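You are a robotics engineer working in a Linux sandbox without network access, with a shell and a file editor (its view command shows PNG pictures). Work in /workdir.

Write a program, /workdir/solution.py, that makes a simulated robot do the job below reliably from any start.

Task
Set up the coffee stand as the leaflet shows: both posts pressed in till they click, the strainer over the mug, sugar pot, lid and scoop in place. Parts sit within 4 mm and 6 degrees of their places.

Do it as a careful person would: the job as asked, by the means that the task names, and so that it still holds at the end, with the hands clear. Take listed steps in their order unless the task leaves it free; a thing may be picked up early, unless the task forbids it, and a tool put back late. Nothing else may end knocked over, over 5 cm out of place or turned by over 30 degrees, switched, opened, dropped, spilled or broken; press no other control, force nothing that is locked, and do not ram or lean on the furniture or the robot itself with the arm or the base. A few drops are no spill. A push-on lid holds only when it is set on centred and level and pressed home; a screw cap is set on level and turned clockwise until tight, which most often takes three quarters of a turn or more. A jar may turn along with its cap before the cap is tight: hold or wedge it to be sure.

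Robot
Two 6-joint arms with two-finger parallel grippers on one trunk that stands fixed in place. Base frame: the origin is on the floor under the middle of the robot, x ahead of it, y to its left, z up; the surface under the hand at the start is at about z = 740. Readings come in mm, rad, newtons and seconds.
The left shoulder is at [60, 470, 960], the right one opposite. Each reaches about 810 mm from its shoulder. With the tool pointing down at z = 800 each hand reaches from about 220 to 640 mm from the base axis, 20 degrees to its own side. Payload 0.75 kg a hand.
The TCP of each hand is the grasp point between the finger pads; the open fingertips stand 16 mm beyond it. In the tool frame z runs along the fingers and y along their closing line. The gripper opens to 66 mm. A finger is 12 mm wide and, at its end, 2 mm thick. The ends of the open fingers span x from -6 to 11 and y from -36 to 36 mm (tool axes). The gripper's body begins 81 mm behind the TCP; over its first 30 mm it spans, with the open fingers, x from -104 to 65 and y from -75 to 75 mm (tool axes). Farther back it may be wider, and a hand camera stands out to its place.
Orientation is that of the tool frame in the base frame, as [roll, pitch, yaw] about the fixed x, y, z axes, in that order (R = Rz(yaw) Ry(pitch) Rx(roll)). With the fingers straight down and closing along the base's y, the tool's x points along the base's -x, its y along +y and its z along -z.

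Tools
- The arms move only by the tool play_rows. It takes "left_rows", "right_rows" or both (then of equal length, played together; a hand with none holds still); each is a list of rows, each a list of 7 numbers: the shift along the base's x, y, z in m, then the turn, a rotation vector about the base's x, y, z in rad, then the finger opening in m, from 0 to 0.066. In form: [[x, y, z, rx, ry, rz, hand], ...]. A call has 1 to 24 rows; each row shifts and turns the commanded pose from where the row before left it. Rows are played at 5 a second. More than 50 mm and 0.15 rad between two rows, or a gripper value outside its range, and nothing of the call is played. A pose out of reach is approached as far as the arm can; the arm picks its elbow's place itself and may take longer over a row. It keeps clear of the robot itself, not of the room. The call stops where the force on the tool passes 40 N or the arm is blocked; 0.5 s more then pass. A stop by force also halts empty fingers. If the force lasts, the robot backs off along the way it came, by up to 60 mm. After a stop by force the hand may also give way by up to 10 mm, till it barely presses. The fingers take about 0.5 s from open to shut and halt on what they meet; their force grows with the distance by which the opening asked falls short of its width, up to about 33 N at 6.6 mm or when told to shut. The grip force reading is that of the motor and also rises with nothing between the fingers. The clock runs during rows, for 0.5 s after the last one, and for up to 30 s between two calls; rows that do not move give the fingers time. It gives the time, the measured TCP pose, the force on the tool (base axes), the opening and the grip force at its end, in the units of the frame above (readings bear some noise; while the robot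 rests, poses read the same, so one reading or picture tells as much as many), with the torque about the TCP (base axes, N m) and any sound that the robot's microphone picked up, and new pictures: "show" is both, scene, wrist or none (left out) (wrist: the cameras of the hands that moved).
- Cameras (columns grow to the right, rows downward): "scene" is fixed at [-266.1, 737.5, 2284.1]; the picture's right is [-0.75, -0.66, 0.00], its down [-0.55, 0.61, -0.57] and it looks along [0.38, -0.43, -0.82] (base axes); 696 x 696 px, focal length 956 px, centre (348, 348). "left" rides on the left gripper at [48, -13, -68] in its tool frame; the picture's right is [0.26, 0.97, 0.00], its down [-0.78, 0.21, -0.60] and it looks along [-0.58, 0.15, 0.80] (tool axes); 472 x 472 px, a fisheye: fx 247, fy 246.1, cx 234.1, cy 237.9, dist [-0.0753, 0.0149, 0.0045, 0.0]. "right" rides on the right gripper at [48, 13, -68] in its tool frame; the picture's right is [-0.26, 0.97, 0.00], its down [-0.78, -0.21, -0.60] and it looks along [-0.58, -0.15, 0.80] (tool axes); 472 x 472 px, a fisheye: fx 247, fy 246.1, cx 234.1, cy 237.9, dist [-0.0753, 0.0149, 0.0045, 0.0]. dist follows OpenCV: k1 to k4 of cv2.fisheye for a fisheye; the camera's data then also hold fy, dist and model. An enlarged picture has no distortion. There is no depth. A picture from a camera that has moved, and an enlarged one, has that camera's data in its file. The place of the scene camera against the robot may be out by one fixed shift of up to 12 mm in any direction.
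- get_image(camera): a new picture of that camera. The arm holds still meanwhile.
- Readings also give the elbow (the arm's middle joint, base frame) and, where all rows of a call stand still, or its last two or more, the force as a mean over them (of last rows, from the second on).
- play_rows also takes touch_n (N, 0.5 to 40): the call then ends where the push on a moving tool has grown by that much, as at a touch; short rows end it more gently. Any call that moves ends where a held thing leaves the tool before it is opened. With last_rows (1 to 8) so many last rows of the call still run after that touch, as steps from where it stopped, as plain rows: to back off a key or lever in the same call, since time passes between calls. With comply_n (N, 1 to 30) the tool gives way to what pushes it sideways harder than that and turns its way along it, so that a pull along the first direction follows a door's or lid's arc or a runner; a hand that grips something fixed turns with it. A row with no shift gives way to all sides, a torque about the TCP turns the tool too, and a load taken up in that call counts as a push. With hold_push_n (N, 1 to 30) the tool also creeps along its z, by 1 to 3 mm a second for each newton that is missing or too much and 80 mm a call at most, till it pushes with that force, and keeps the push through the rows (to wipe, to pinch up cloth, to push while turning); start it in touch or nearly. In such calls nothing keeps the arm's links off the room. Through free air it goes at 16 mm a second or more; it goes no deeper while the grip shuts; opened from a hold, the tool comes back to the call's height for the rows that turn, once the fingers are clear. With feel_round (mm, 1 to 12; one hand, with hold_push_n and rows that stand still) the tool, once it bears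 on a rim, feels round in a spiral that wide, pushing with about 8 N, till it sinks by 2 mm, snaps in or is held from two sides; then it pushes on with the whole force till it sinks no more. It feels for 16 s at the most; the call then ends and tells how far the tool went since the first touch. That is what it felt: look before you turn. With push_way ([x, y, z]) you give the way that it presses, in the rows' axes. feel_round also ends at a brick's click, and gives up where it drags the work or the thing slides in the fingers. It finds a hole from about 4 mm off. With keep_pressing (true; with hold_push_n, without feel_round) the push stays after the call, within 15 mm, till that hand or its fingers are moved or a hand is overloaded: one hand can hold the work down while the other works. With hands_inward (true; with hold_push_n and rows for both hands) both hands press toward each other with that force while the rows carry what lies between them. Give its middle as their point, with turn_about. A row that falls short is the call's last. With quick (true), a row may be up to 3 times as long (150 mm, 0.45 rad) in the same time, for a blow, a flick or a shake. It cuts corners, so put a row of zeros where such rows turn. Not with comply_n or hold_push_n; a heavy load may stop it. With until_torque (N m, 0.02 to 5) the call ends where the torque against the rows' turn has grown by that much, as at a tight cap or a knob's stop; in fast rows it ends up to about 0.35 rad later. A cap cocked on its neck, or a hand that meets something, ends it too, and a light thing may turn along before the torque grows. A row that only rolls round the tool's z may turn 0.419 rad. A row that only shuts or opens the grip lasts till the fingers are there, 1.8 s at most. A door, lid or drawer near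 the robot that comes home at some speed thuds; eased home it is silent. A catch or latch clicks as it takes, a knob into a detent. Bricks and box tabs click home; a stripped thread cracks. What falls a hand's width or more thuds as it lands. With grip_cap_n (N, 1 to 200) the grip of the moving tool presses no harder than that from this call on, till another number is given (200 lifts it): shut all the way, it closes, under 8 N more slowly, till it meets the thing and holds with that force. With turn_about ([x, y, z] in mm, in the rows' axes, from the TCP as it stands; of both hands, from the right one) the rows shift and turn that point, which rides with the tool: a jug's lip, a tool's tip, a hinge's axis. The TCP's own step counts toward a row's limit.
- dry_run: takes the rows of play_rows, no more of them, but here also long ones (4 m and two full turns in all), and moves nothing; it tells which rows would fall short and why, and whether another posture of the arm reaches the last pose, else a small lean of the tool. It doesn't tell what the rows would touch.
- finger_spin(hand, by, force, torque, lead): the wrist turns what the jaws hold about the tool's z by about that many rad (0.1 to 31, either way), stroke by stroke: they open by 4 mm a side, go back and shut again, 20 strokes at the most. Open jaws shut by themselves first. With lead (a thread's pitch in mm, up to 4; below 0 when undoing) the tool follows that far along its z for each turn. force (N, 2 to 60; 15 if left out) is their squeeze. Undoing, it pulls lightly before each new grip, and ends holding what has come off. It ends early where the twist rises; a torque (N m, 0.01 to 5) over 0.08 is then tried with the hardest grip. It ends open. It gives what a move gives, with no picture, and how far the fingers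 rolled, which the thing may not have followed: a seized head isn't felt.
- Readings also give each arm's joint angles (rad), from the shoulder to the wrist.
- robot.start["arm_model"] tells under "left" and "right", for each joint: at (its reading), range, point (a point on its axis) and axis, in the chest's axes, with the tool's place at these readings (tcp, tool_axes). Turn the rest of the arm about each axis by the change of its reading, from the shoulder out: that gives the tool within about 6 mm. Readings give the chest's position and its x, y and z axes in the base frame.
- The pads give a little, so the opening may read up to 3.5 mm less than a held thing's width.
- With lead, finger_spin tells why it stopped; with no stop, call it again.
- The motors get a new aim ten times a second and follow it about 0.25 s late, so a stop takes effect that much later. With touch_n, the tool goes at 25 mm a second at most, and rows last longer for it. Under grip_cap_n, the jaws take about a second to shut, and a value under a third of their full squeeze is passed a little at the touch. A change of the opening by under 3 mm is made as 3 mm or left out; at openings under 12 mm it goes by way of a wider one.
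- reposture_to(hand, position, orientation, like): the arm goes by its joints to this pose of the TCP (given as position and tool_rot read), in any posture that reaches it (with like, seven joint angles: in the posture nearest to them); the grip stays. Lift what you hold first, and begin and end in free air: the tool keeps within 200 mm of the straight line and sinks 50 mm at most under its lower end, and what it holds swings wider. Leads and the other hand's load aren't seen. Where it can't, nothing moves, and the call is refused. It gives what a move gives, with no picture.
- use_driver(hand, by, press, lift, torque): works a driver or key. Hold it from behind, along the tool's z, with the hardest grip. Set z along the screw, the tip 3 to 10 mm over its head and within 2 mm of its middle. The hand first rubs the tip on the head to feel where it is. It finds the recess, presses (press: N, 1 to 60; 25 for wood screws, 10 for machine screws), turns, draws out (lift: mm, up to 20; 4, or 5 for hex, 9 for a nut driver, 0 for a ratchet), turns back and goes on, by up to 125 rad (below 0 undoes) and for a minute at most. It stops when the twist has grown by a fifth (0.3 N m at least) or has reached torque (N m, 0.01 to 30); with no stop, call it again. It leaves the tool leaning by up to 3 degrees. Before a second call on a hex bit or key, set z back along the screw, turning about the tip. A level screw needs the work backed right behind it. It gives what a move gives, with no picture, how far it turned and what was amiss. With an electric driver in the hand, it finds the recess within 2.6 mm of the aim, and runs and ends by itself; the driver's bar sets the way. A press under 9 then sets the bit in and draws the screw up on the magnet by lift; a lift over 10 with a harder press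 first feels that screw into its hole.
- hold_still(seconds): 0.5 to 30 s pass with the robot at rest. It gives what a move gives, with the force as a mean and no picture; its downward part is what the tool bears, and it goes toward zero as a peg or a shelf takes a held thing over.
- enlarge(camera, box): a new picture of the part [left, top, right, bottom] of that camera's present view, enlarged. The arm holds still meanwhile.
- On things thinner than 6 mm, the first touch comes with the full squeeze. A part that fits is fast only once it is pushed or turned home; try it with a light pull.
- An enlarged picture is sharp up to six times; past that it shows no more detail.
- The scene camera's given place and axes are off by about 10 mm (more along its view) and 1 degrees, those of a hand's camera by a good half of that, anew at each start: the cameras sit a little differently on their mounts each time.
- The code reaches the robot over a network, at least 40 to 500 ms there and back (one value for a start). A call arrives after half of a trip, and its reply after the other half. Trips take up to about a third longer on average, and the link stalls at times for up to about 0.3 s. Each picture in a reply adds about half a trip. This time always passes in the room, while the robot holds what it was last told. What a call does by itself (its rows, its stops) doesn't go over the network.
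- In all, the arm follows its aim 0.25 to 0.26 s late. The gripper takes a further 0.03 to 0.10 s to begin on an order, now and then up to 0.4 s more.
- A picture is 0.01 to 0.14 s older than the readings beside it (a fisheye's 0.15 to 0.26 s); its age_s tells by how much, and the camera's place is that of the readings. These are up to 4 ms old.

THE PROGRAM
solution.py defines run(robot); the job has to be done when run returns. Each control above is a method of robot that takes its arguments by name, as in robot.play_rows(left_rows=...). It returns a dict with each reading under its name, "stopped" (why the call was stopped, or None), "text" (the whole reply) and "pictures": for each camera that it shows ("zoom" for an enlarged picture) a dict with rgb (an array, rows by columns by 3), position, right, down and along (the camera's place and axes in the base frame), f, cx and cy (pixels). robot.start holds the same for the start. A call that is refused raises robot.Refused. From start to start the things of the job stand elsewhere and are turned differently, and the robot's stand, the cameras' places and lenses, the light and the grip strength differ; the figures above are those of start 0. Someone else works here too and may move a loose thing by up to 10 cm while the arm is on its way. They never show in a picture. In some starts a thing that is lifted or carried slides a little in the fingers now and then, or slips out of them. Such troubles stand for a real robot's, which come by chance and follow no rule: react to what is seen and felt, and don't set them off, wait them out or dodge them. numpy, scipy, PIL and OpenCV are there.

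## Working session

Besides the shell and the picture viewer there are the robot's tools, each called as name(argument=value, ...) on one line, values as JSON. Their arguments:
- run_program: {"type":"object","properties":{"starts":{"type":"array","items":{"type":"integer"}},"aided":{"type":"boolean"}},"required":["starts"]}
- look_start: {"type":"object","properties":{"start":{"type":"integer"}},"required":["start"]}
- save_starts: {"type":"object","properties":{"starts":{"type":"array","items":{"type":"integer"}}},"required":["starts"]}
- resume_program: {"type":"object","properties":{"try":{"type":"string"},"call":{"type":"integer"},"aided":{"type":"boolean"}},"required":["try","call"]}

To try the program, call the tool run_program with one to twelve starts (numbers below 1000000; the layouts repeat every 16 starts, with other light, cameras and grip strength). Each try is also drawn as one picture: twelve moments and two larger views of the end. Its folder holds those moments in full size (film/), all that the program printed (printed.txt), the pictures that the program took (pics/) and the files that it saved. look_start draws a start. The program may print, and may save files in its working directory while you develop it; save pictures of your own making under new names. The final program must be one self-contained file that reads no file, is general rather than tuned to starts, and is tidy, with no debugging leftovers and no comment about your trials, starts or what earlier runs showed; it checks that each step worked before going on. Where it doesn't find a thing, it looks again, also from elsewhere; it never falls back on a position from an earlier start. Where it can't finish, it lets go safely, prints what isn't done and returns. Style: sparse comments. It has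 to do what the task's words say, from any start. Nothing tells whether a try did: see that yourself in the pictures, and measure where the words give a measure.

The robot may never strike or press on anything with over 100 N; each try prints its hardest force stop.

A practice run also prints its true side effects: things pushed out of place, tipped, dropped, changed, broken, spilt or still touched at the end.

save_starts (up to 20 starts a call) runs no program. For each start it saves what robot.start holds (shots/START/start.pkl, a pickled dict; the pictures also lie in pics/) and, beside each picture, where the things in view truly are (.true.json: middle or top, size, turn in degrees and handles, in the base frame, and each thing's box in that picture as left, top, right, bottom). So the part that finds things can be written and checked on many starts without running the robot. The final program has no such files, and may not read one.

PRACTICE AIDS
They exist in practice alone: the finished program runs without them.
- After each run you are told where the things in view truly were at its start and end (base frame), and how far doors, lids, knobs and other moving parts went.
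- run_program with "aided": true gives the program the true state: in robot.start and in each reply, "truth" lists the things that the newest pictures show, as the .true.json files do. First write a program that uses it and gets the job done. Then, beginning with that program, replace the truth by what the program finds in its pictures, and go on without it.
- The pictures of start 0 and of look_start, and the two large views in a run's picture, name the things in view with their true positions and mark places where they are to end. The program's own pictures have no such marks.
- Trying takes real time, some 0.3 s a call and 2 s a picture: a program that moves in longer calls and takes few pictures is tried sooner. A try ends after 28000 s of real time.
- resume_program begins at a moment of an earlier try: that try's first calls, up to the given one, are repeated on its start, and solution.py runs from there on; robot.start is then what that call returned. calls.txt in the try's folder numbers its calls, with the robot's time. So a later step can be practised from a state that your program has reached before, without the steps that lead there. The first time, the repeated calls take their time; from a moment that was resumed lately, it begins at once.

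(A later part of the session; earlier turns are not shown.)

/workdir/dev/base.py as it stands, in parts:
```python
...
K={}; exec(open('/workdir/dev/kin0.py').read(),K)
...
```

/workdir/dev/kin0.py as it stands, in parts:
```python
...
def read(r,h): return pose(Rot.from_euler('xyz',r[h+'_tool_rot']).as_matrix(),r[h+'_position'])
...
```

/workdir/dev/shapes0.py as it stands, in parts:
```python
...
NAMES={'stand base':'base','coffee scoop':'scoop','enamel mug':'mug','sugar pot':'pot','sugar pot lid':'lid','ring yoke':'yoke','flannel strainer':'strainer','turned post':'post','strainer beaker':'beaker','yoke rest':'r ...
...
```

```bash
cd /workdir && cat dev/kin0.py dev/base.py dev/shapes0.py dev/fing.py dev/mont.py
```

```text
import time, pickle, math
import numpy as np
from scipy.spatial.transform import Rotation as Rot
def rotv(v): return Rot.from_rotvec(v).as_matrix()
def logr(R): return Rot.from_matrix(R).as_rotvec()
def pose(R,p):
    T=np.eye(4); T[:3,:3]=R; T[:3,3]=p; return T
def read(r,h): return pose(Rot.from_euler('xyz',r[h+'_tool_rot']).as_matrix(),r[h+'_position'])
DOWN=np.diag([-1.,1,-1])
def toolR(az,tilt,roll=0):
    return rotv([0,0,az])@rotv([0,-tilt,0])@DOWN@rotv([0,0,roll])
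class Bot:
    def __init__(s,robot):
        s.robot=robot; s.r=robot.start; s.cmd={h:read(s.r,h) for h in('left','right')}; s.op={'left':.066,'right':.066}; s.log=[]
    def call(s,name,**k):
        t=time.time(); r=getattr(s.robot,name)(**k)
        s.log.append((name,k,{a:b for a,b in r.items() if a!='pictures'},{c:{a:b for a,b in p.items() if a!='rgb'} for c,p in r.get('pictures',{}).items()},time.time()-t,{h:s.cmd[h].copy() for h in s.cmd}))
        if 'left_position' in r: s.r=r
        return r
    def go(s,h,T,step=35,astep=.12,pad=0,**k):
        C=s.cmd[h]; d=T[:3,3]-C[:3,3]; w=logr(T[:3,:3]@C[:3,:3].T)
        n=max(1,int(np.ceil(max(np.linalg.norm(d)/step,np.linalg.norm(w)/astep))))
        rows=[list(d/n/1000)+list(w/n)+[s.op[h]]]*n+[[0]*6+[s.op[h]]]*pad
        s.cmd[h]=T.copy()
        for i in range(0,len(rows),24): r=s.call('play_rows',**{h+'_rows':rows[i:i+24]},**k)
        return r
    def err(s,h,T):
        M=read(s.r,h); return np.round(M[:3,3]-T[:3,3],1),np.round(np.degrees(logr(M[:3,:3]@T[:3,:3].T)),2)
    def save(s): pickle.dump(s.log,open('log.pkl','wb'))
def Rz(a): c,s=math.cos(a),math.sin(a); return np.array([[c,-s,0],[s,c,0],[0,0,1.]])
def Ry(a): c,s=math.cos(a),math.sin(a); return np.array([[c,0,s],[0,1.,0],[-s,0,c]])
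SG={'left':-1,'right':1}
L3=199.7
def fk(h,q):
    g=SG[h]; S=np.array([60,-470*g,960.]); R0=Rz(g*q[0])
    E=S+R0@Ry(q[1])@[60,0,300]; F=R0@Ry(q[1]+q[2]); W=E+300*F[:,2]
    R=F@Rz(g*q[3])@Ry(q[4])@Rz(g*q[5]); return pose(R,W+L3*R[:,2])
def ik(h,T,near=None):
    g=SG[h]; S=np.array([60,-470*g,960.]); W=T[:3,3]-L3*T[:3,2]-S
    az=math.atan2(W[1],W[0]); r=math.hypot(W[0],W[1]); d=math.hypot(r,W[2]); a=math.hypot(60,300); b=300
    if d>a+b-1: return None
    up=math.atan2(r,W[2])-math.acos((a*a+d*d-b*b)/(2*a*d)); q1=up-math.atan2(60,300)
    fo=math.atan2(r-a*math.sin(up),W[2]-a*math.cos(up))
    M=(Rz(az)@Ry(fo)).T@T[:3,:3]
    q=np.array([g*az,q1,fo-q1,g*math.atan2(M[1,2],M[0,2]),math.acos(np.clip(M[2,2],-1,1)),g*math.atan2(M[2,1],-M[2,0])])
    return q
def joints(r,h): return np.delete(r[h+'_joint angles'],2)
def jac(h,q):
    T=fk(h,q); J=np.zeros((6,6))
    for i in range(6):
        d=np.array(q,float); d[i]+=1e-5; U=fk(h,d); J[:3,i]=(U[:3,3]-T[:3,3])/1e-5; J[3:,i]=logr(U[:3,:3]@T[:3,:3].T)/1e-5
    return J
def proj(p,P):
    X=(np.atleast_2d(P)-p['position'])@np.array([p['right'],p['down'],p['along']]).T
    if 'dist' in p:
        r=np.hypot(X[:,0],X[:,1])+1e-9; t=np.arctan2(r,X[:,2]); k=p['dist']; d=t*(1+k[0]*t**2+k[1]*t**4+k[2]*t**6+k[3]*t**8)
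        return np.c_[p['cx']+p['f']*d*X[:,0]/r,p['cy']+p['fy']*d*X[:,1]/r]
    return X[:,:2]/X[:,2:]*p['f']+[p['cx'],p['cy']]
def wristcam(b,h):
    p0=b.robot.start['pictures'][h]; T0=read(b.robot.start,h); D=read(b.r,h)@np.linalg.inv(T0)
    p={k:v for k,v in p0.items() if k!='rgb'}
    p['position']=D[:3,:3]@p0['position']+D[:3,3]
    for k in('right','down','along'): p[k]=D[:3,:3]@p0[k]
    return p
def zoom(b,cam,P,m=4):
    p=b.robot.start['pictures']['scene'] if cam=='scene' else wristcam(b,cam); N=696 if cam=='scene' else 472
    u=proj(p,P); lo=np.clip(u.min(0)-m,0,N-10); hi=np.clip(u.max(0)+m,lo+10,N)
    return b.call('enlarge',camera=cam,box=[int(lo[0]),int(lo[1]),int(hi[0]),int(hi[1])])
def goq(b,h,q,pad=2):
    q0=ik(h,b.cmd[h]); n=1
    while True:
        Ts=[fk(h,q0+(q-q0)*i/n) for i in range(n+1)]
        rows=[list((B[:3,3]-A[:3,3])/1000)+list(logr(B[:3,:3]@A[:3,:3].T))+[b.op[h]] for A,B in zip(Ts,Ts[1:])]
        a=np.array(rows)
        if np.linalg.norm(a[:,:3],axis=1).max()<.045 and np.linalg.norm(a[:,3:6],axis=1).max()<.14: break
        n+=1
    rows+=[[0]*6+[b.op[h]]]*pad; b.cmd[h]=Ts[-1]
    for i in range(0,len(rows),24): r=b.call('play_rows',**{h+'_rows':rows[i:i+24]})
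    if r['stopped']: print('STOP',r['stopped'])
    return r
def cube(c,s): return np.array([[c[0]+i*s[0],c[1]+j*s[1],c[2]+k*s[2]] for i in(-1,1) for j in(-1,1) for k in(-1,1)])
import sys,json,glob,pickle,time
for f in ('a_geom','b_shape','d_view'): exec(open(f'/workdir/src/{f}.py').read())
exec(open('/workdir/dev/shapes0.py').read())
sys.path.insert(0,'/workdir/dev')
from mont import mont
np.set_printoptions(suppress=True,linewidth=200,precision=2)
def loadpic(f):
    p=json.load(open(f[:-4]+'.json')); p={k:(np.array(v) if isinstance(v,list) else v) for k,v in p.items()}; p['rgb']=cv2.imread(f)[:,:,::-1]; return p
def campose(p):
    U,_,V=np.linalg.svd(np.array([p['right'],p['down'],p['along']]).T); return pose(U@V,p['position'])
def loadview(f):
    p=loadpic(f); v=View(p,campose(p)); v.raw=p['rgb']; return v
def draw(v,bodies,k=2,others=()):
    im=cv2.resize(v.raw[:,:,::-1],None,fx=k,fy=k,interpolation=cv2.INTER_CUBIC)
    for parts,T in bodies:
        o=Outline(v,parts,T,others)
        if len(o)<2: continue
        o.search(4); m,t=o.match(T,2)
        for u,mm,tt,w in zip(o.uv,m,t,o.weight):
            cv2.circle(im,tuple(int(a) for a in (u*k-.5)*16),18,(0,255,0) if abs(mm)<1.5 and tt/w>.25 else ((0,0,255) if w>.9 else (0,200,255)),-1,cv2.LINE_AA,4)
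    return im
K={}; exec(open('/workdir/dev/kin0.py').read(),K)
CAL={(9,'left'):([-0.4,0.7,-0.5,1.1,-0.4,2.5],[12.5,0.7,-11.3,0.2,-0.1,-0.1]),(9,'right'):([0.1,0.1,0.4,-0.5,-2.8,-2.5],[-4.4,1.9,3.9,-0.3,-0.3,-0.1]),
(4,'left'):([0.4,0.8,-0.4,-2.2,0.8,2.2],[-0.4,3.1,-1.2,-0.1,-0.2,-0.1]),(4,'right'):([0.7,0.7,-0.6,-1.1,-0.8,1.4],[2.8,0.7,-4.4,-0.8,-0.4,0.]),
(15,'left'):([0.4,-0.1,0.4,-1.1,-0.4,-3.2],[0.8,0.6,-6.4,-0.4,0.2,0.1]),(15,'right'):([0.4,-0.3,0.8,0.1,-1.5,0.5],[5.1,9.5,-7.3,0.3,-0.1,0.])}
def calcam(s,h,cam):
    st=pickle.load(open(f'/workdir/shots/{s}/start.pkl','rb')); TC=inv(K['read'](st,h))@campose(st['pictures'][h]); dq,c=map(np.array,CAL[s,h])
    return K['fk'](h,K['ik'](h,cam@inv(TC))+dq*DEG)@pose(rotv(c[3:]*DEG),c[:3])@TC
def objviews(name):
    out=[]
    for s in (9,4):
        M=pickle.load(open(f'/workdir/runs/005_start{s}/meta.pkl','rb')); fs=sorted(glob.glob(f'/workdir/runs/005_start{s}/pics/*zoom.png'))
        for (i,h,x),f in zip(M,fs):
            n=NAMES[x['name']]
            if f.endswith('9/pics/106_zoom.png'): continue
            if n=='strainer' and name=='beaker': x=dict(name='strainer beaker',centre={9:[569,-255,780],4:[521,-171,780]}[s],size=[64,64,80],yaw=0)
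            elif n=='post' and name=='block': x=dict(name='peg block',centre={9:[570,262,751],4:[602,263,751]}[s],size=[64,64,22],yaw={9:-82,4:-77}[s])
            elif n!=name: continue
            v=loadview(f); v.T=calcam(s,h,v.T); T=truthpose(x,s==9); out.append(dict(v=v,T=T,prior=T,sig=[5,5,5,.012,.012,.03],f=f,s=s,h=h))
    return out
P0={
'base':dict(px1=-93,px2=23,pr=6.1,mx=-35,mr=28.6,md=5.3,sx=80,sy=-18,sr=25.2,sd=5.5,kx=85,ky=36,kr=6.2),
'mug':dict(r=27.4,r0=26,z0=1.2,rb=28.1,zb=53.8,ri=25.9,rbi=24.9,rw1=27.2,rw2=25.7,top=56,fl=3,hy=44,hy2=43,hz0=15,hz2=22,hz1=47.9,hr=2.7,hc=4.8),
'pot':dict(r=24.5,ri=22,sug=32,top=46),
'lid':dict(rp=21,z1=5.5,r=25,z2=7.8,z3=13.5,rk=7.9,z4=24,rt=6,top=26),
'scoop':dict(r=6,hl=76,rb=15,ri=13,yb=2,r2=13,rf=10,yf=2),
'post':dict(rp=6,zp=14,rc=11,z1=21,rn=8,z2=25,r3=10,z3=31,r4=9,z4=38,r5=9,zs=145,rt=5,z6=154,r7=2),
'yoke':dict(ro=39,ri=27,w=17,hx=58,hr=6.5,h=12,L=76),
'strainer':dict(r=34,ri=24,t=4,r2=32,ay=38,az=6,by=79,bz=22,hr=6.5,rs=23,rm=19,zm=-25,rb=5),
'beaker':dict(r=32),
'block':dict(hr=7,hx=60),
'rest':dict(a=39,w=8,h=6),
}
def build(name,p):
    p=type('P',(),p)
    if name=='base': return box(-118,118,-56,56,0,24,WOOD,[(p.px1,0,p.pr,8),(p.px2,0,p.pr,8),(p.mx,0,p.mr,24-p.md),(p.sx,p.sy,p.sr,24-p.sd),(p.kx,p.ky,p.kr,6)])
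    if name=='mug':
        pts=[(0,-p.r,p.hz0),(0,-p.hy2,p.hz2),(0,-p.hy,p.hz1-p.hc),(0,-p.hy+p.hc,p.hz1),(0,-p.r,p.hz1)]
        return [Lathe([(0,0),(p.r0,0),(p.r,p.z0),(p.r,p.zb),(p.rb,p.zb+1.2),(p.rw1,p.top),(p.rw2,p.top),(p.rbi,p.zb+1.2),(p.ri,p.zb),(p.ri,p.fl),(0,p.fl)],[WHITE]*3+[NAVY,NAVY,WHITE,NAVY,NAVY,WHITE,WHITE])]+[rod(a,b,p.hr,NAVY) for a,b in zip(pts,pts[1:])]
    if name=='pot': return [Lathe([(0,0),(p.r,0),(p.r,p.top),(p.ri,p.top),(p.ri,p.sug),(0,p.sug)],[RED]*4+[WHITE])]
    if name=='lid': return [Lathe([(0,0),(p.rp,0),(p.rp,p.z1),(p.r,p.z1),(p.r,p.z2),(p.rk,p.z3),(p.rk,p.z4),(p.rt,p.top),(0,p.top)],[RED]*5+[BLACK]*3)]
    if name=='scoop': return [rod((0,0,0),(0,0,p.hl),p.r,PINE,()),Lathe([(0,-6),(p.r2,-p.yb),(p.rb,6),(p.ri,6),(p.rf,-p.yf+2),(0,-4)],PINE,pose(rotv(X*PI/2),(0,0,89)))]
    if name=='post': return [Lathe([(0,0),(p.rp,0),(p.rp,p.zp),(p.rc,p.zp),(p.rc,p.z1),(p.rn,p.z2),(p.r3,p.z3),(p.r4,p.z4),(p.r5,p.zs),(p.rt,p.zs),(p.rt,p.z6),(p.r7,158),(0,158)],WOOD)]
    if name=='yoke': return [Lathe([(p.ri,0),(p.ro,0),(p.ro,p.h),(p.ri,p.h),(p.ri,0)],WOOD,plain=(4,))]+box(33,p.L,-p.w,p.w,0,p.h,WOOD,[(p.hx,0,p.hr,-9)])+box(-p.L,-33,-p.w,p.w,0,p.h,WOOD,[(-p.hx,0,p.hr,-9)])
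    if name=='strainer': return [Lathe([(0,-56),(p.rb,-55),(p.rm,p.zm),(p.rs+1,0),(p.r,0),(p.r,p.t-1),(p.r2,p.t),(p.ri,p.t),(p.rm-1,p.zm),(0,-54)],PINE,plain=(1,2,8)),rod((0,-p.ay,p.az),(0,-p.by,p.bz),p.hr,WOOD,())]
    if name=='beaker': return [Lathe([(0,0),(p.r,0),(p.r,80),(p.r-2,80),(p.r-2,2),(0,2)],STEEL)]
    if name=='block': return box(-90,90,-30,30,0,22,PINE,[(-p.hx,0,p.hr,8),(0,0,p.hr,8),(p.hx,0,p.hr,8)])
    if name=='rest': return box(-51,-p.a,-30,30,0,12,PINE)+box(p.a,51,-30,30,0,12,PINE)+box(-p.a,p.a,-p.w,p.w,0,p.h,PINE)
NAMES={'stand base':'base','coffee scoop':'scoop','enamel mug':'mug','sugar pot':'pot','sugar pot lid':'lid','ring yoke':'yoke','flannel strainer':'strainer','turned post':'post','strainer beaker':'beaker','yoke rest':'rest','peg block':'block'}
def truthpose(t,up=True):
    n=NAMES[t['name']]; c=np.array(t['centre'],float); R=rot_z(t['yaw']*DEG)
    if n=='scoop':
        R=R@rotv(X*(-PI/2 if up else PI/2)); return pose(R,c-R@[0,0,52])
    off={'mug':(0,-10,28),'strainer':(0,-24,-24)}.get(n,(0,0,t['size'][2]/2))
    return pose(R,c-R@off)
exec(open('/workdir/dev/bundle.py').read())
def fingers(p,w):
    p=type('P',(),p); out=[]
    for s in (1,-1):
        pts=[]
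        for d in (0,p.len):
            for x in (p.xa+p.ka*d/40,p.xb-p.kb*d/40):
                for y in (p.y0+p.ki*d/40,p.y0+p.t+p.ko*d/40): pts.append((x,s*(w/2+y),p.zt-d))
        out.append(Block(pts,BLACK))
    return out
def undist(p,box=(-.75,-.5,1.5),n=360):
    f=n/box[2]; u,v=np.meshgrid((np.arange(n)+.5)/f+box[0],(np.arange(n)+.5)/f+box[1])
    r=np.hypot(u,v)+1e-9; t=np.arctan(r); k=p['dist']; d=t*(1+k[0]*t**2+k[1]*t**4+k[2]*t**6)
    rgb=cv2.remap(np.ascontiguousarray(p['rgb']),(p['cx']+p['f']*d*u/r-.5).astype('f'),(p['cy']+p['fy']*d*v/r-.5).astype('f'),cv2.INTER_CUBIC)
    return dict(p,rgb=rgb,f=f,cx=-box[0]*f,cy=-box[1]*f)
def fingers(p,w,d0=0,d1=30):
    p=type('P',(),p); out=[]
    for s in (1,-1):
        pts=[]
        for d in (d0,d1):
            for x in (p.xa+p.ka*d/40,p.xb-p.kb*d/40):
                for y in (p.y0+p.ki*d/40,p.y0+p.t+p.ko*d/40): pts.append((x,s*(w/2+y),p.zt-d))
        out.append(Block(pts,BLACK))
    return out
NOM={}
for h in ('left','right'):
    A=[]
    for s in range(16):
        st=pickle.load(open(f'/workdir/shots/{s}/start.pkl','rb')); A.append(inv(K['read'](st,h))@campose(st['pictures'][h]))
    A=np.mean(A,0); U,_,V=np.linalg.svd(A[:3,:3]); NOM[h]=pose(U@V,A[:3,3])
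import sys,cv2,numpy as np
def mont(fs,out,cols=3,size=None,labels=None):
    ims=[cv2.imread(f) if isinstance(f,str) else f for f in fs]
    size=size or max(i.shape[0] for i in ims); rows=(len(ims)+cols-1)//cols
    c=np.zeros((rows*size,cols*size,3),np.uint8)
    for k,i in enumerate(ims):
        s=size/max(i.shape[:2]); i=cv2.resize(i,None,fx=s,fy=s,interpolation=cv2.INTER_AREA if s<1 else cv2.INTER_CUBIC)[:size,:size].copy()
        lab=labels[k] if labels else (fs[k].split('/')[-1][:-4] if isinstance(fs[k],str) else str(k))
        cv2.putText(i,lab,(4,16),0,.5,(0,255,255),1)
        c[k//cols*size:k//cols*size+i.shape[0],k%cols*size:k%cols*size+i.shape[1]]=i
    cv2.imwrite(out,c)
if __name__=='__main__': mont(sys.argv[3:],'/tmp/a.png',int(sys.argv[1]),int(sys.argv[2]))
```

View /workdir/start0/pics/000_scene.png

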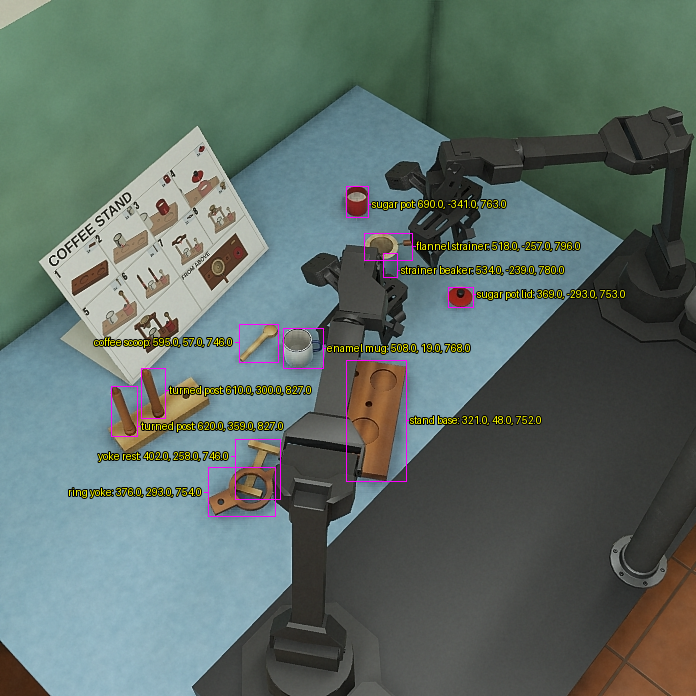

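```bash
cd /workdir && python3 dev/mont.py 2 600 start0/pics/000_left.png start0/pics/000_right.png && cat shots/0/pics/000_scene.true.json | head -60; ls shots/0/pics; cat dev/e3.py; cat dev/bundle.py dev/fitshape.py
```

```text
{"time_s": 0.0, "things": [{"name": "stand base", "centre": [321.0, 48.0, 752.0], "size": [236.0, 112.0, 24.0], "yaw": -58.0, "tilt": 0, "foot_top_z": [740.0, 764.0], "box": [346, 360, 406, 481]}, {"name": "coffee scoop", "centre": [595.0, 57.0, 746.0], "size": [30.0, 12.0, 104.0], "yaw": 5.0, "tilt": 90, "foot_top_z": [740.0, 752.0], "box": [239, 324, 278, 362]}, {"name": "enamel mug", "centre": [508.0, 19.0, 768.0], "size": [55.0, 75.0, 56.0], "yaw": -47.0, "tilt": 0, "foot_top_z": [740.0, 796.0], "box": [283, 328, 323, 368]}, {"name": "sugar pot", "centre": [690.0, -341.0, 763.0], "size": [49.0, 49.0, 46.0], "yaw": -139.0, "tilt": 0, "foot_top_z": [740.0, 786.0], "box": [346, 186, 368, 217]}, {"name": "sugar pot lid", "centre": [369.0, -293.0, 753.0], "size": [50.0, 50.0, 26.0], "yaw": -88.0, "tilt": 0, "foot_top_z": [740.0, 766.0], "box": [448, 287, 473, 307]}, {"name": "ring yoke", "centre": [376.0, 293.0, 754.0], "size": [152.0, 78.0, 12.0], "yaw": -108.0, "tilt": 12, "foot_top_z": [736.0, 772.0], "box": [208, 467, 275, 516]}, {"name": "flannel strainer", "centre": [518.0, -257.0, 796.0], "size": [68.0, 116.0, 73.0], "yaw": -43.0, "tilt": 0, "foot_top_z": [760.0, 833.0], "box": [364, 233, 412, 260]}, {"name": "turned post", "centre": [620.0, 359.0, 827.0], "size": [22.0, 22.0, 158.0], "yaw": -100.0, "tilt": 0, "foot_top_z": [748.0, 906.0], "box": [111, 386, 137, 436]}, {"name": "turned post", "centre": [610.0, 300.0, 827.0], "size": [22.0, 22.0, 158.0], "yaw": -100.0, "tilt": 0, "foot_top_z": [748.0, 906.0], "box": [141, 368, 165, 418]},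 {"name": "strainer beaker", "centre": [534.0, -239.0, 780.0], "size": [64.0, 64.0, 80.0], "yaw": -113.0, "tilt": 0, "foot_top_z": [740.0, 820.0], "box": [383, 253, 397, 277]}, {"name": "yoke rest", "centre": [402.0, 258.0, 746.0], "size": [102.0, 60.0, 12.0], "yaw": -66.0, "tilt": 0, "foot_top_z": [740.0, 752.0], "box": [235, 439, 280, 499]}]}000_left.json
000_left.png
000_left.true.json
000_right.json
000_right.png
000_right.true.json
000_scene.json
000_scene.png
000_scene.true.json
def run(robot):
    b=Bot(robot)
    th={}
    def note(r):
        for x in r.get('truth',[]): th[(x['name'],round(x['centre'][1]/20))]=x
    note(robot.start)
    park={h:np.array([-.1,-.3,1.6,0,1.84,0]) for h in SG}
    for h in SG:
        T=fk(h,park[h]); q=park[h]
        r=b.call('reposture_to',hand=h,position=list(T[:3,3]),orientation=list(Rot.from_matrix(T[:3,:3]).as_euler('xyz')),like=[q[0],q[1],0,*q[2:]])
        b.cmd[h]=T; print(h,r['clock'],np.round((q-joints(r,h))*1000),[l for l in r['text'].split('\n') if not l.startswith(('left_','right_','chest'))])
    note(b.call('get_image',camera='scene'))
    rng=np.random.default_rng(0); meta=[]
    for h in SG:
        S=np.array([60,-470*SG[h],960])
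        for k,x in sorted(th.items(),key=lambda a:a[0][1]):
            c=np.array(x['centre'])
            if (c[1]>0)!=(h=='left') or k[0] in('stand base','strainer beaker') or 'leaflet' in k[0] or abs(c[1])>600: continue
            s=max(x['size'])/2*.75+16
            B=cube([0,0,0],[40,40,s+10] if 'post' in k[0] else [s,s,25 if 'strainer' not in k[0] else 50])+c
            for n in range(5):
              for it in range(500):
                az=math.atan2(c[1]-S[1],c[0]-S[0])
                R=toolR(az+rng.uniform(-1.5,1.5),[.1,.5,.8,1.,1.15][n]+it*.001,rng.uniform(-.6,.6))
                T=pose(R,c-R[:,2]*rng.uniform(130,300)+R[:,0]*20); q=ik(h,T)
                if q is None or T[2,3]<(935 if h=='left' else 870) or T[0,3]>620 or abs(q[5])>2.9 or abs(q[3])>2 or not .3<q[4]<2.1 or q[1]>1.15 or q[2]<.5 or q[2]>2.5: continue
                goq(b,h,q,pad=5); zoom(b,h,B,4); meta.append((len(b.log),h,x)); break
        goq(b,h,park[h])
    b.save(); pickle.dump(meta,open('meta.pkl','wb'))
exec(open('/workdir/dev/base.py').read())
def step_of(view,parts,T):
    le=apply(inv(T),view.eye); gap=np.min([norm(le-apply(p.at,p.mid)) for p in parts]); return le,float(np.clip(6*gap/view.f,.8,8))
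def bundle(name,items,p,free,rounds=(10,10,7,7,5,4,4,4),psig=3.,bld=None):
    bld=bld or (lambda p:build(name,p)); p=dict(p); p00=dict(p)
    for reach in rounds:
        parts=bld(p); pert=[(bld({**p,k:p[k]+1e-3}),bld({**p,k:p[k]-1e-3})) for k in free]
        H=np.eye(len(free))/psig**2; g=np.array([(p00[k]-p[k])/psig**2 for k in free]); qs=[]
        for it in items:
            v=it['v']; oth=it.get('others',())
            F=refine([v],parts,it['T'],it['prior'],it['sig'],oth,reaches=(reach,)); it['T']=T=F.T; it['q']=F.quality; qs.append(F.quality)
            if F.quality<it.get('minq',.45): continue
            o=Outline(v,parts,T,oth); o.search(reach); sg=max(1,reach*.4); m,tr=o.match(T,sg); tr=tr*min(1,150/len(o))/(.6*sg)**2
            le,st=step_of(v,parts,T); L0=edge_points(parts,le,st)[0]; J=o.slopes(T); Js=[]
            for a,b in pert:
                L1=edge_points(a,le,st)[0]; e=1e-3
                if len(L1)!=len(L0): L1=edge_points(b,le,st)[0]; e=-1e-3
                Js.append((((L1-L0)[o.id]@T[:3,:3].T)*J[:,:3]).sum(1)/e if len(L1)==len(L0) else np.zeros(len(o)))
            Js=np.array(Js).T; S=np.diag(1/np.square(it['sig']))
            A=J.T@(J*tr[:,None])+S; B=J.T@(Js*tr[:,None]); ga=J.T@(m*tr)+S@between(T,it['prior'])
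            H+=Js.T@(Js*tr[:,None])-B.T@np.linalg.solve(A,B); g+=Js.T@(m*tr)-B.T@np.linalg.solve(A,ga)
        d=np.linalg.solve(H,g)
        for k,x in zip(free,d): p[k]+=float(np.clip(x*1.3,-2,2))
    sd=np.sqrt(np.diag(np.linalg.inv(H)))
    print(name,'q',np.round(np.percentile(qs,[10,50,90]),2),', '.join(f'{k}={p[k]:.2f}({s:.2f})' for k,s in zip(free,sd)))
    return p
exec(open('/workdir/dev/bundle.py').read())
def fitshape(name,fixed=(),show=6,reach=12,psig=3.,order=None,**kw):
    p={**P0[name],**kw}; items=objviews(name); parts=build(name,p)
    for it in items:
        oth=[]
        if name=='post': oth=[(box(-90,90,-30,30,-8,14,PINE),it['T'])]
        if name=='strainer': oth=[(build('beaker',P0['beaker']),shifted(it['T'],[0,0,-80]))]
        it['T'],sc=slide(it['v'],parts,it['T'],oth,reach); it['minq']=.3
        if name=='post': it['others']=[(box(-90,90,-30,30,-8,14,PINE),it['T'])]
        if name=='strainer': it['others']=[(build('beaker',dict(r=30)),shifted(it['T'],[0,0,-81]))]
    p=bundle(name,items,p,[k for k in p if k not in fixed],rounds=(16,12,10,10,7,7,5,5,4,4),psig=psig); parts=build(name,p)
    items=[i for i in items if i['q']>.2]
    ims=[]
    for i in items[::max(1,len(items)//show)][:show]:
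        im=draw(i['v'],[(parts,i['T'])],3,i.get('others',())); u=Outline(i['v'],parts,i['T'],i.get('others',())).uv*3; c=(u.min(0)+u.max(0))/2; r=int((u.max(0)-u.min(0)).max()/2+25)
        ims.append(cv2.getRectSubPix(im,(2*r,2*r),tuple(c)))
    return p,ims
```

```bash
cd /workdir && cat > /tmp/l.py <<'E'
exec(open('/workdir/dev/base.py').read())
for s in range(16):
    th={}
    for f in glob.glob(f'shots/{s}/pics/*.true.json'):
        for t in json.load(open(f))['things']: th[(t['name'],round(t['centre'][1]))]=t
    o=[]
    for k,t in sorted(th.items(),key=lambda a:NAMES.get(a[0][0],a[0][0])):
        n=NAMES.get(t['name'],t['name']); c=t['centre']
        o.append(f"{n[:5]} {c[0]:.0f},{c[1]:.0f}"+(f"@{t['yaw']:.0f}" if n not in('pot','lid','post','beaker') else '')+(f"/{t['tilt']}" if n=='yoke' else ''))
    print(s,' | '.join(o))
E
python3 /tmp/l.py; ls runs/*/ | head -40; ls pics
```

```text
0 base 321,48@-58 | beake 534,-239 | lid 369,-293 | mug 508,19@-47 | post 620,359 | post 610,300 | pot 690,-341 | rest 402,258@-66 | scoop 595,57@5 | strai 518,-257@-43 | yoke 376,293@-108/12
1 base 398,32@-6 | beake 576,-221 | block 550,376@-87 | lid 624,67 | mug 428,-101@-122 | post 547,436 | post 550,376 | pot 479,-387 | rest 465,300@-90 | scoop 662,350@35 | strai 566,-243@-23 | yoke 315,281@144/0
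2 base 437,61@-129 | beake 539,-152 | lid 402,-279 | mug 316,-125@-176 | post 627,340 | post 626,280 | pot 522,-422 | scoop 633,115@163 | strai 520,-166@-54 | yoke 403,276@163/6
3 base 425,26@-152 | beake 574,-210 | lette 450,1140@-74 | lette 535,1140@164 | lid 701,-218 | mug 383,-183@-49 | post 586,371 | post 569,314 | pot 452,-297 | scoop 667,259@172 | strai 571,-234@-5 | yoke 409,256@-69/11
4 base 506,64@-175 | beake 521,-171 | block 602,263@-77 | lid 324,-172 | mug 645,-148@-49 | post 588,322 | post 602,263 | pot 587,-466 | rest 465,300@-90 | scoop 431,-111@26 | strai 520,-195@-1 | yoke 300,238@107/0
5 base 558,-22@-87 | block 562,321@-89 | lid 455,-488 | mug 331,-80@-55 | post 561,381 | post 562,321 | pot 496,-302 | rest 423,289@-85 | scoop 665,310@131 | strai 622,-261@-24 | yoke 360,237@176/6
6 base 543,32@28 | beake 596,-157 | block 581,255@-94 | lid 332,-134 | mug 525,-337@-104 | post 585,315 | post 581,255 | pot 346,105 | rest 440,328@-72 | scoop 501,380@125 | strai 589,-179@-18 | yoke 434,277@34/7
7 base 456,89@157 | lid 607,-84 | mug 375,-303@-106 | post 596,423 | post 597,363 | pot 314,-108 | rest 465,301@-90 | scoop 643,197@-11 | strai 664,-197@-20 | yoke 412,288@64/10
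8 base 438,-39@162 | beake 552,-228 | lid 413,-353 | mug 608,-384@22 | post 665,338 | post 648,281 | pot 633,-120 | scoop 635,30@137 | strai 540,-248@-30 | yoke 437,240@-130/14
9 base 488,-18@-13 | beake 569,-255 | lid 276,-313 | mug 421,-295@114 | post 562,321 | post 570,262 | pot 625,-423 | rest 465,200@-90 | scoop 484,97@79 | strai 576,-278@19 | yoke 336,290@82/0
10 base 564,191@33 | beake 529,17 | block 601,437@-96 | lid 562,-242 | mug 348,171@-124 | post 607,496 | post 601,437 | pot 325,2 | rest 361,346@-91 | scoop 462,450@-10 | strai 532,-7@7 | yoke 296,326@160/6
11 base 473,197@175 | beake 530,-136 | block 593,379@-69 | lid 651,-355 | mug 326,7@13 | post 571,435 | post 593,379 | pot 613,-190 | rest 465,350@-90 | scoop 502,-41@-144 | strai 530,-160@0 | yoke 369,406@61/0
12 base 447,-73@151 | beake 589,-256 | block 576,217@-97 | lid 351,-360 | mug 467,-308@137 | post 583,276 | post 576,217 | pot 558,-481 | rest 465,200@-90 | scoop 688,222@-146 | strai 591,-279@5 | yoke 319,152@11/0
13 base 591,184@-92 | beake 521,-39 | block 574,421@-83 | lid 571,-269 | mug 405,-96@-145 | post 567,481 | post 574,421 | pot 558,-189 | rest 465,400@-90 | scoop 726,435@-172 | strai 522,-63@3 | yoke 309,121@103/0
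14 base 449,149@-12 | beake 548,-20 | block 623,362@-76 | lid 424,-164 | mug 631,136@-16 | post 609,421 | post 623,362 | pot 327,-13 | rest 465,400@-90 | scoop 664,436@171 | strai 528,-33@-56 | yoke 306,388@-136/0
15 base 410,34@-167 | beake 615,-229 | lid 420,-252 | mug 325,-414@159 | post 639,356 | post 644,296 | pot 338,-256 | rest 465,250@-90 | scoop 395,166@-99 | strai 597,-245@-49 | yoke 610,65@103/0
runs/002_start6/:
calls.txt
film
film.png
pics
printed.txt
solution.py

runs/003_start1/:
calls.txt
film
film.png
log.pkl
pics
printed.txt
solution.py

runs/004_start15/:
calls.txt
film
film.png
log.pkl
pics
printed.txt
solution.py

runs/004_start4/:
calls.txt
film
film.png
log.pkl
pics
printed.txt
solution.py

runs/004_start9/:
calls.txt
film
film.png
log.pkl
```

```bash
cd /workdir && ls runs/002_start6/pics runs/003_start1/pics | head -50; ls runs/002_start6/film; cat runs/002_start6/calls.txt | head -20
```

```text
runs/002_start6/pics:
000_left.json
000_left.png
000_right.json
000_right.png
000_scene.json
000_scene.png
001_zoom.json
001_zoom.png
002_zoom.json
002_zoom.png
003_zoom.json
003_zoom.png
004_zoom.json
004_zoom.png
005_zoom.json
005_zoom.png
006_zoom.json
006_zoom.png
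007_zoom.json
007_zoom.png
008_zoom.json
008_zoom.png
009_zoom.json
009_zoom.png

runs/003_start1/pics:
000_left.json
000_left.png
000_right.json
000_right.png
000_scene.json
000_scene.png
001_left.json
001_left.png
002_zoom.json
002_zoom.png
003_zoom.json
003_zoom.png
004_zoom.json
004_zoom.png
005_left.json
005_left.png
00_0s.png
01_0s.png
02_0s.png
03_0s.png
04_0s.png
05_0s.png
06_3s.png
07_3s.png
08_3s.png
09_3s.png
10_3s.png
11_3s.png
1 0.2 s enlarge
2 0.5 s enlarge
3 0.8 s enlarge
4 1.2 s enlarge
5 1.5 s enlarge
6 1.8 s enlarge
7 2.1 s enlarge
8 2.4 s enlarge
9 2.8 s enlarge
```

View /workdir/runs/005_start9/film.png

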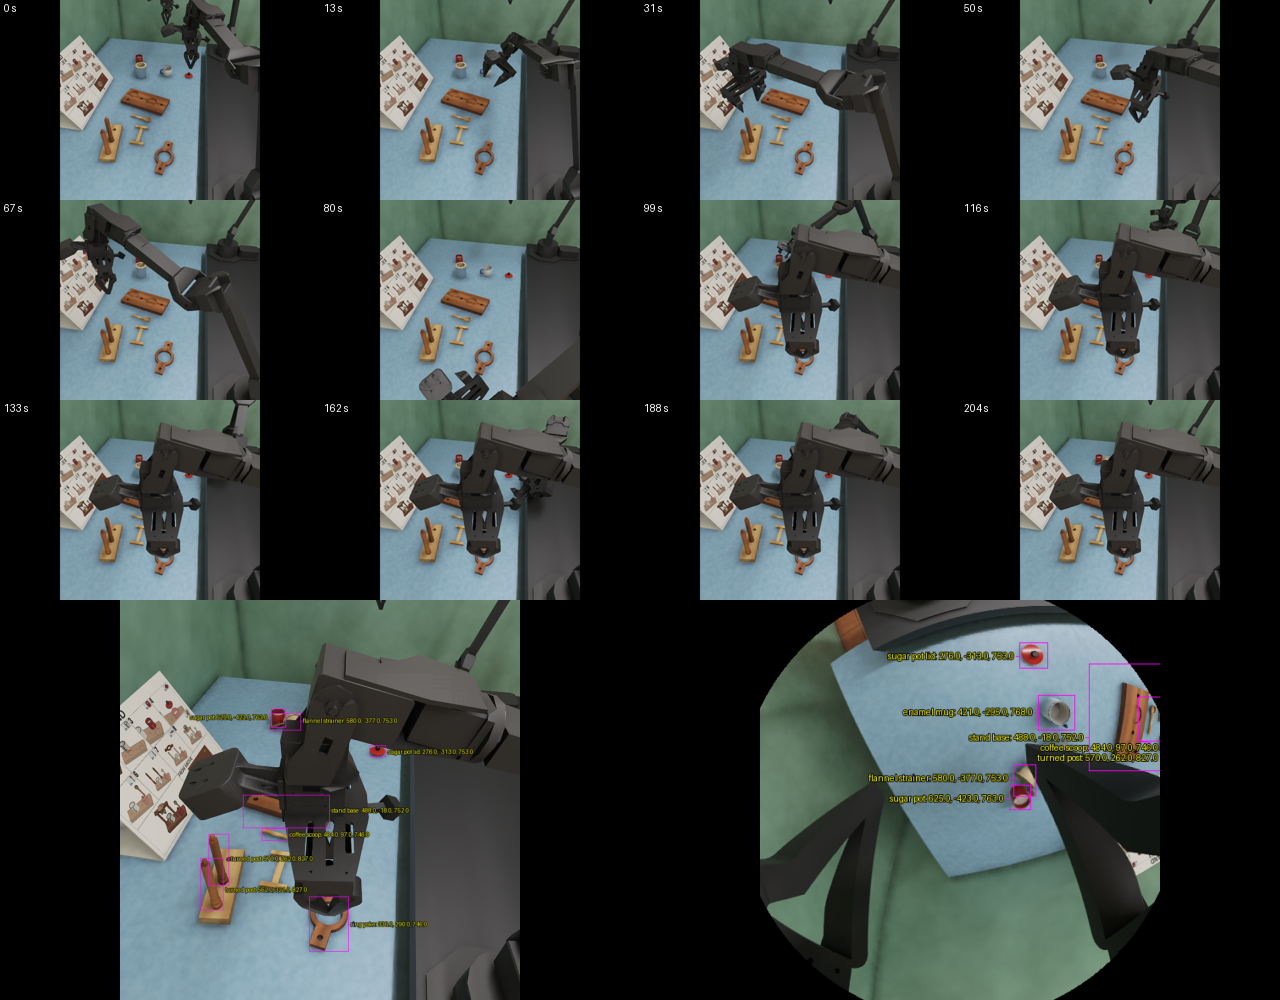

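```bash
cd /workdir && python3 dev/mont.py 3 520 runs/002_start6/pics/00[1-9]_zoom.png
```

```text
(no output)
```

View /tmp/a.png

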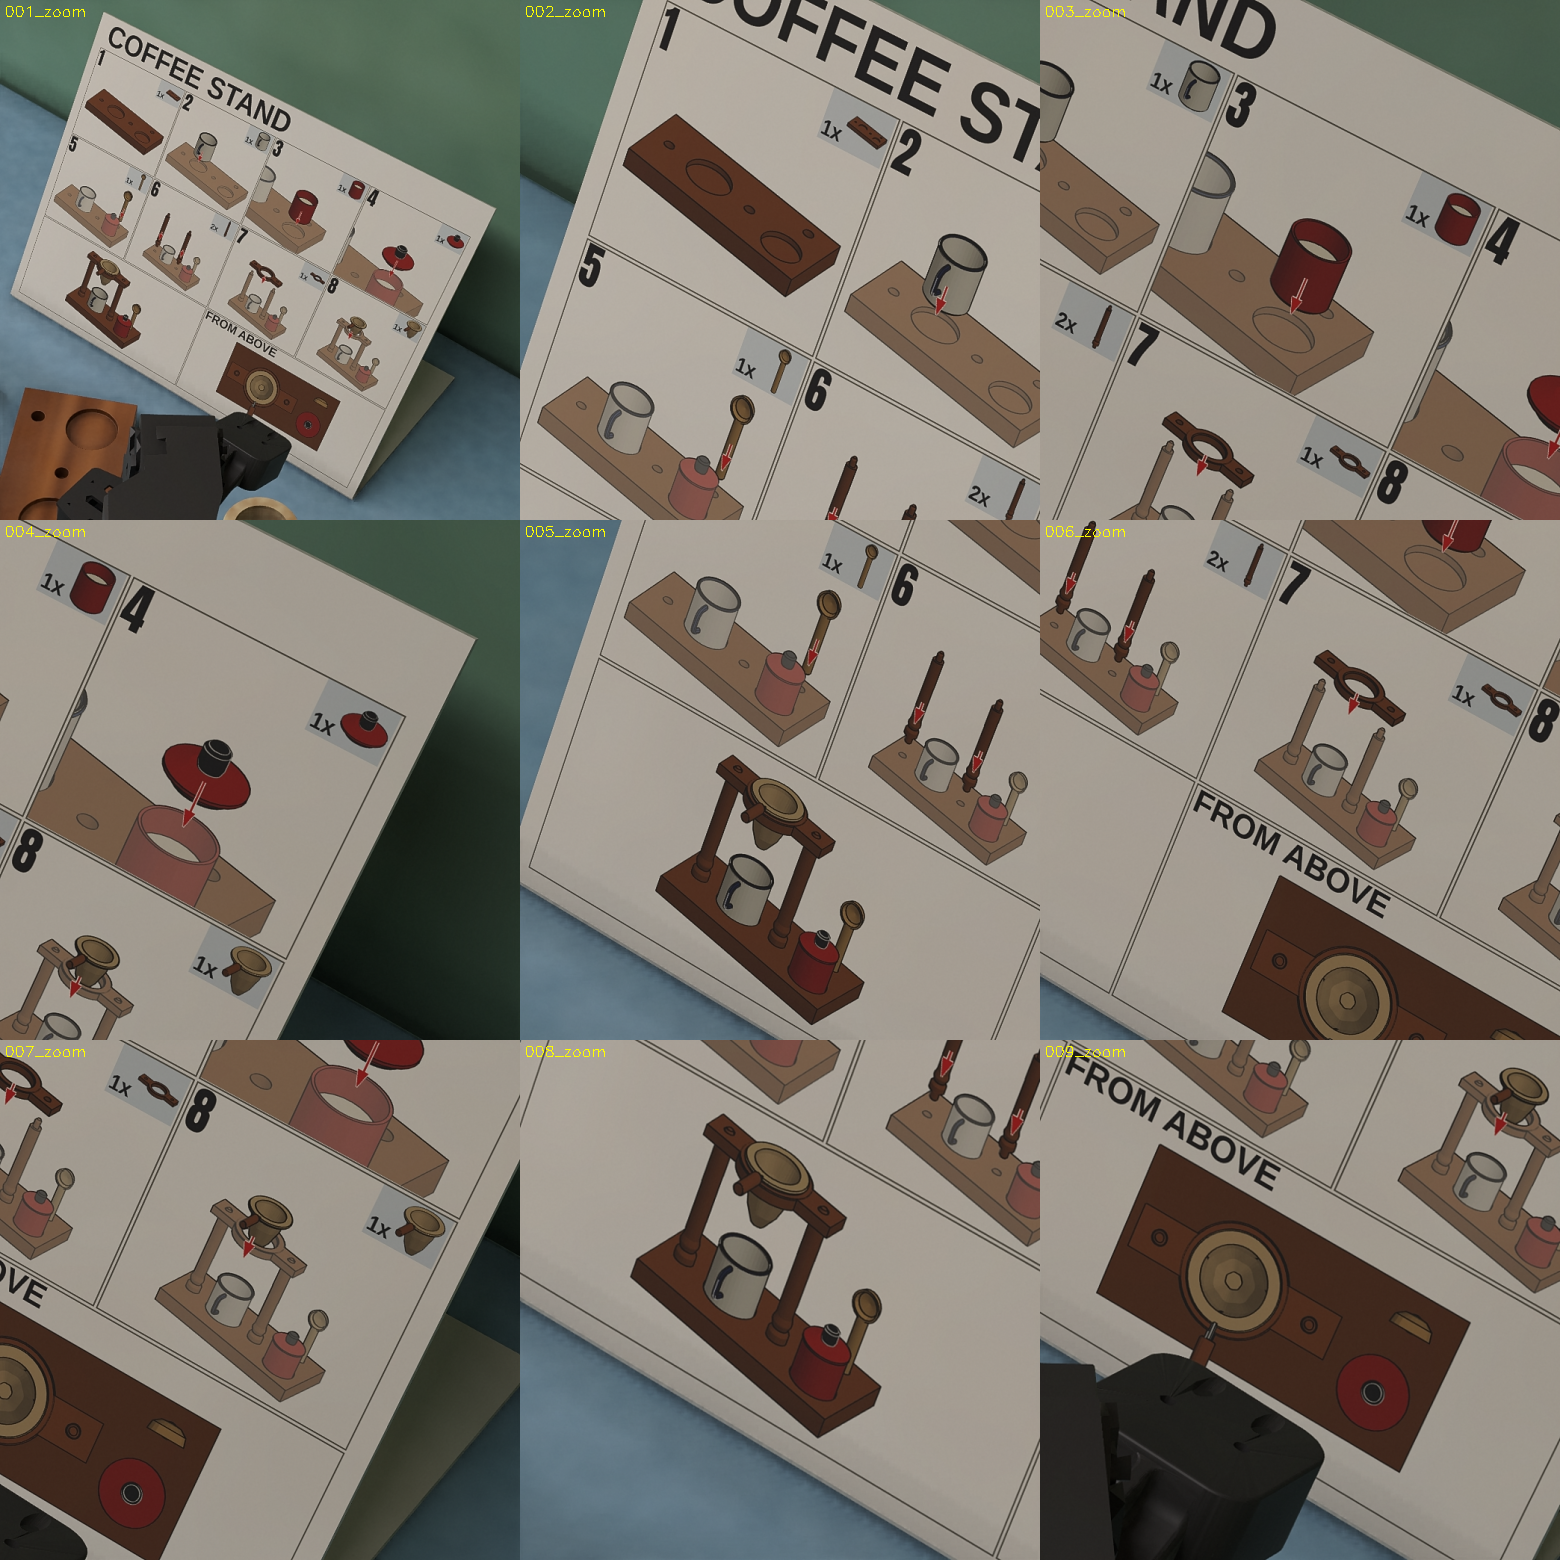

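```bash
cd /workdir && python3 -c "
import cv2,numpy as np
a=cv2.imread('runs/002_start6/pics/009_zoom.png'); b=cv2.imread('runs/002_start6/pics/008_zoom.png')
print(a.shape)
k=a.shape[0]/520
def c(im,x,y,r): return cv2.resize(cv2.convertScaleAbs(im[int((y-r)*k):int((y+r)*k),int((x-r)*k):int((x+r)*k)],alpha=1.5),(500,500),interpolation=cv2.INTER_CUBIC)
cv2.imwrite('/tmp/a.png',np.hstack([c(a,372,300,70),c(b,345,280,50),c(b,250,150,70)]))"
```

```text
(696, 696, 3)
```

View /tmp/a.png

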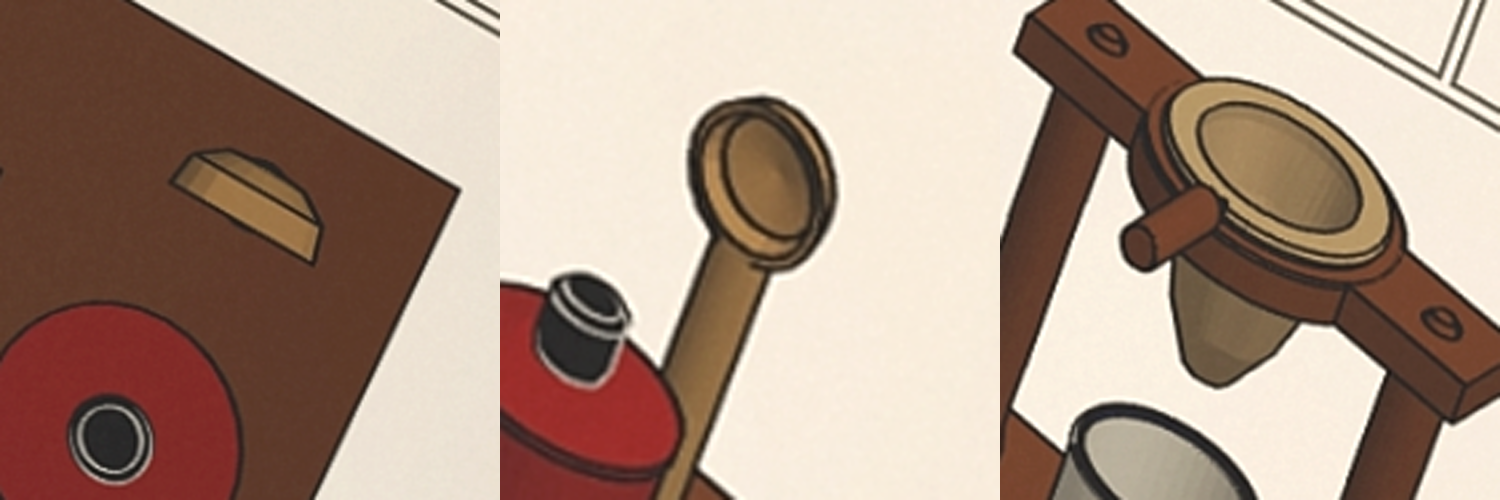

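```bash
cd /workdir
cat dev/e2.py; cat > /tmp/k.py <<'E'
exec(open('/workdir/dev/base.py').read())
for run in ('004_start9','004_start4','004_start15'):
  L=pickle.load(open(f'runs/{run}/log.pkl','rb'))
  for h in ('left','right'):
    A=[];B=[];Q=[]
    for name,k,r,p,dt,cmd in L:
        if name!='play_rows' or h+'_rows' not in k: continue
        q=K['joints'](r,h); qc=K['ik'](h,cmd[h])
        if qc is None or np.abs(qc-q).max()>.1: continue
        J=K['jac'](h,q); tau=J[:3].T@np.array(r[h+'_contact_force'])/1000+J[3:].T@np.array(r[h+'_wrist_torque'])
        A.append(qc-q);B.append(tau);Q.append(q)
    A,B,Q=map(np.array,(A,B,Q))
    o=[]
    for j in range(6):
        X_=np.c_[A[:,j],np.ones(len(A))]
        if j in(1,2): X_=np.c_[X_,np.sin(Q[:,1]+.197)*(j==1),np.sin(Q[:,1]+Q[:,2]),np.sin(Q[:,1]+Q[:,2]+Q[:,4])]
        c=np.linalg.lstsq(X_,B[:,j],rcond=None)[0]; o.append(f'{np.round(c,2)} r{np.std(X_@c-B[:,j]):.2f}')
    print(run,h,len(A),*o)
print(L[5][2]['text'])
E
python3 /tmp/k.py
```

```text
def run(robot):
    b=Bot(robot)
    th={}
    def note(r):
        t=r.get('truth',[])
        for x in (t['things'] if isinstance(t,dict) else t): th[(x['name'],round(x['centre'][1]/20))]=x
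    note(robot.start); print(str(robot.start['truth'])[:300])
    park={h:np.array([-.1,-.3,1.6,0,1.84,0]) for h in SG}
    for h in SG:
        b.cmd[h][:3,:3]=DOWN
        goq(b,h,park[h])
    note(b.call('get_image',camera='scene'))
    for k,x in list(th.items()):
        s=max(x['size'])/2*.85+14
        try:
            zoom(b,'scene',cube(x['centre'],[s,s,s if 'post' in k[0] else 25])); print(len(b.log),'scene',k)
        except robot.Refused as e: print(e)
    rng=np.random.default_rng(0)
    for h in SG:
        for op in (.066,.04,.02,0):
            b.op[h]=op; goq(b,h,park[h],pad=5)
            b.call('enlarge',camera=h,box=[120,110,350,340]); print(len(b.log),h,'op',b.r[h+'_opening'])
        b.op[h]=.066
        S=np.array([60,-470*SG[h],960])
        base=[x for k,x in th.items() if k[0]=='stand base'][0]
        c=np.array(base['centre']); B=(cube([0,0,0],[125,62,14])@Rz(np.radians(base['yaw'])).T)+c
        n=0
        while n<16:
            az=math.atan2(c[1]-S[1],c[0]-S[0])
            R=toolR(az+rng.uniform(-1.3,1.3),rng.uniform(0,.9),rng.uniform(-2.5,2.5))
            T=pose(R,c-R[:,2]*rng.uniform(170,300)+R[:,0]*30); q=ik(h,T)
            if q is None or T[2,3]<935 or abs(q[5])>2.9 or abs(q[3])>2 or not .3<q[4]<2.1 or q[1]>1.15 or q[2]<.3: continue
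            n+=1
            goq(b,h,q,pad=4); zoom(b,h,B,10); print(len(b.log),h,'base',np.round(q,2),np.round((q-joints(b.r,h))*1000))
        goq(b,h,park[h])
    b.save()
004_start9 left 23 [-35.97   0.38] r0.67 [17.16  4.75  0.11 -4.26 -1.06] r0.34 [-81.48   3.42   0.    -2.13  -4.83] r0.87 [1.01 0.03] r0.17 [73.25  1.27] r0.96 [ 0.84 -0.01] r0.03
004_start9 right 16 [-39.24  -0.07] r0.61 [17.03 -3.39  0.68  3.72  1.34] r0.61 [-58.98  -7.28  -0.     8.67  -2.08] r1.59 [-5.84  0.  ] r0.20 [16.28  0.42] r1.28 [-0.4 -0. ] r0.03
004_start4 left 22 [-11.23   0.24] r0.71 [17.55 -2.3   0.55  2.99 -0.83] r0.50 [  5.41 -36.77   0.    36.93   0.11] r1.70 [4.51 0.05] r0.16 [-9.13 -0.88] r1.53 [ 1.07 -0.01] r0.03
004_start4 right 24 [11.58 -0.02] r0.61 [-16.63   0.87   2.46  -1.11  -2.57] r0.53 [-40.78 -22.49   0.    24.38   0.44] r1.35 [1.18 0.04] r0.17 [18.17  0.89] r1.35 [-0.18  0.01] r0.02
004_start15 left 22 [-23.08   0.19] r0.62 [ 4.77 -1.08  0.59  1.46 -1.09] r0.57 [ -6.93 -32.29   0.    33.38  -3.44] r1.82 [1.85 0.04] r0.19 [-11.53  -0.59] r1.67 [-0.85 -0.  ] r0.03
004_start15 right 25 [ 5.36 -0.14] r0.71 [ 6.83  1.06  0.88 -0.79 -0.38] r0.63 [  4.07 -15.06   0.    15.32   2.43] r1.86 [2.02 0.04] r0.13 [-44.94  -0.99] r1.38 [-0.01  0.  ] r0.03
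4.83 times; it has an f, cx and cy of its own
```

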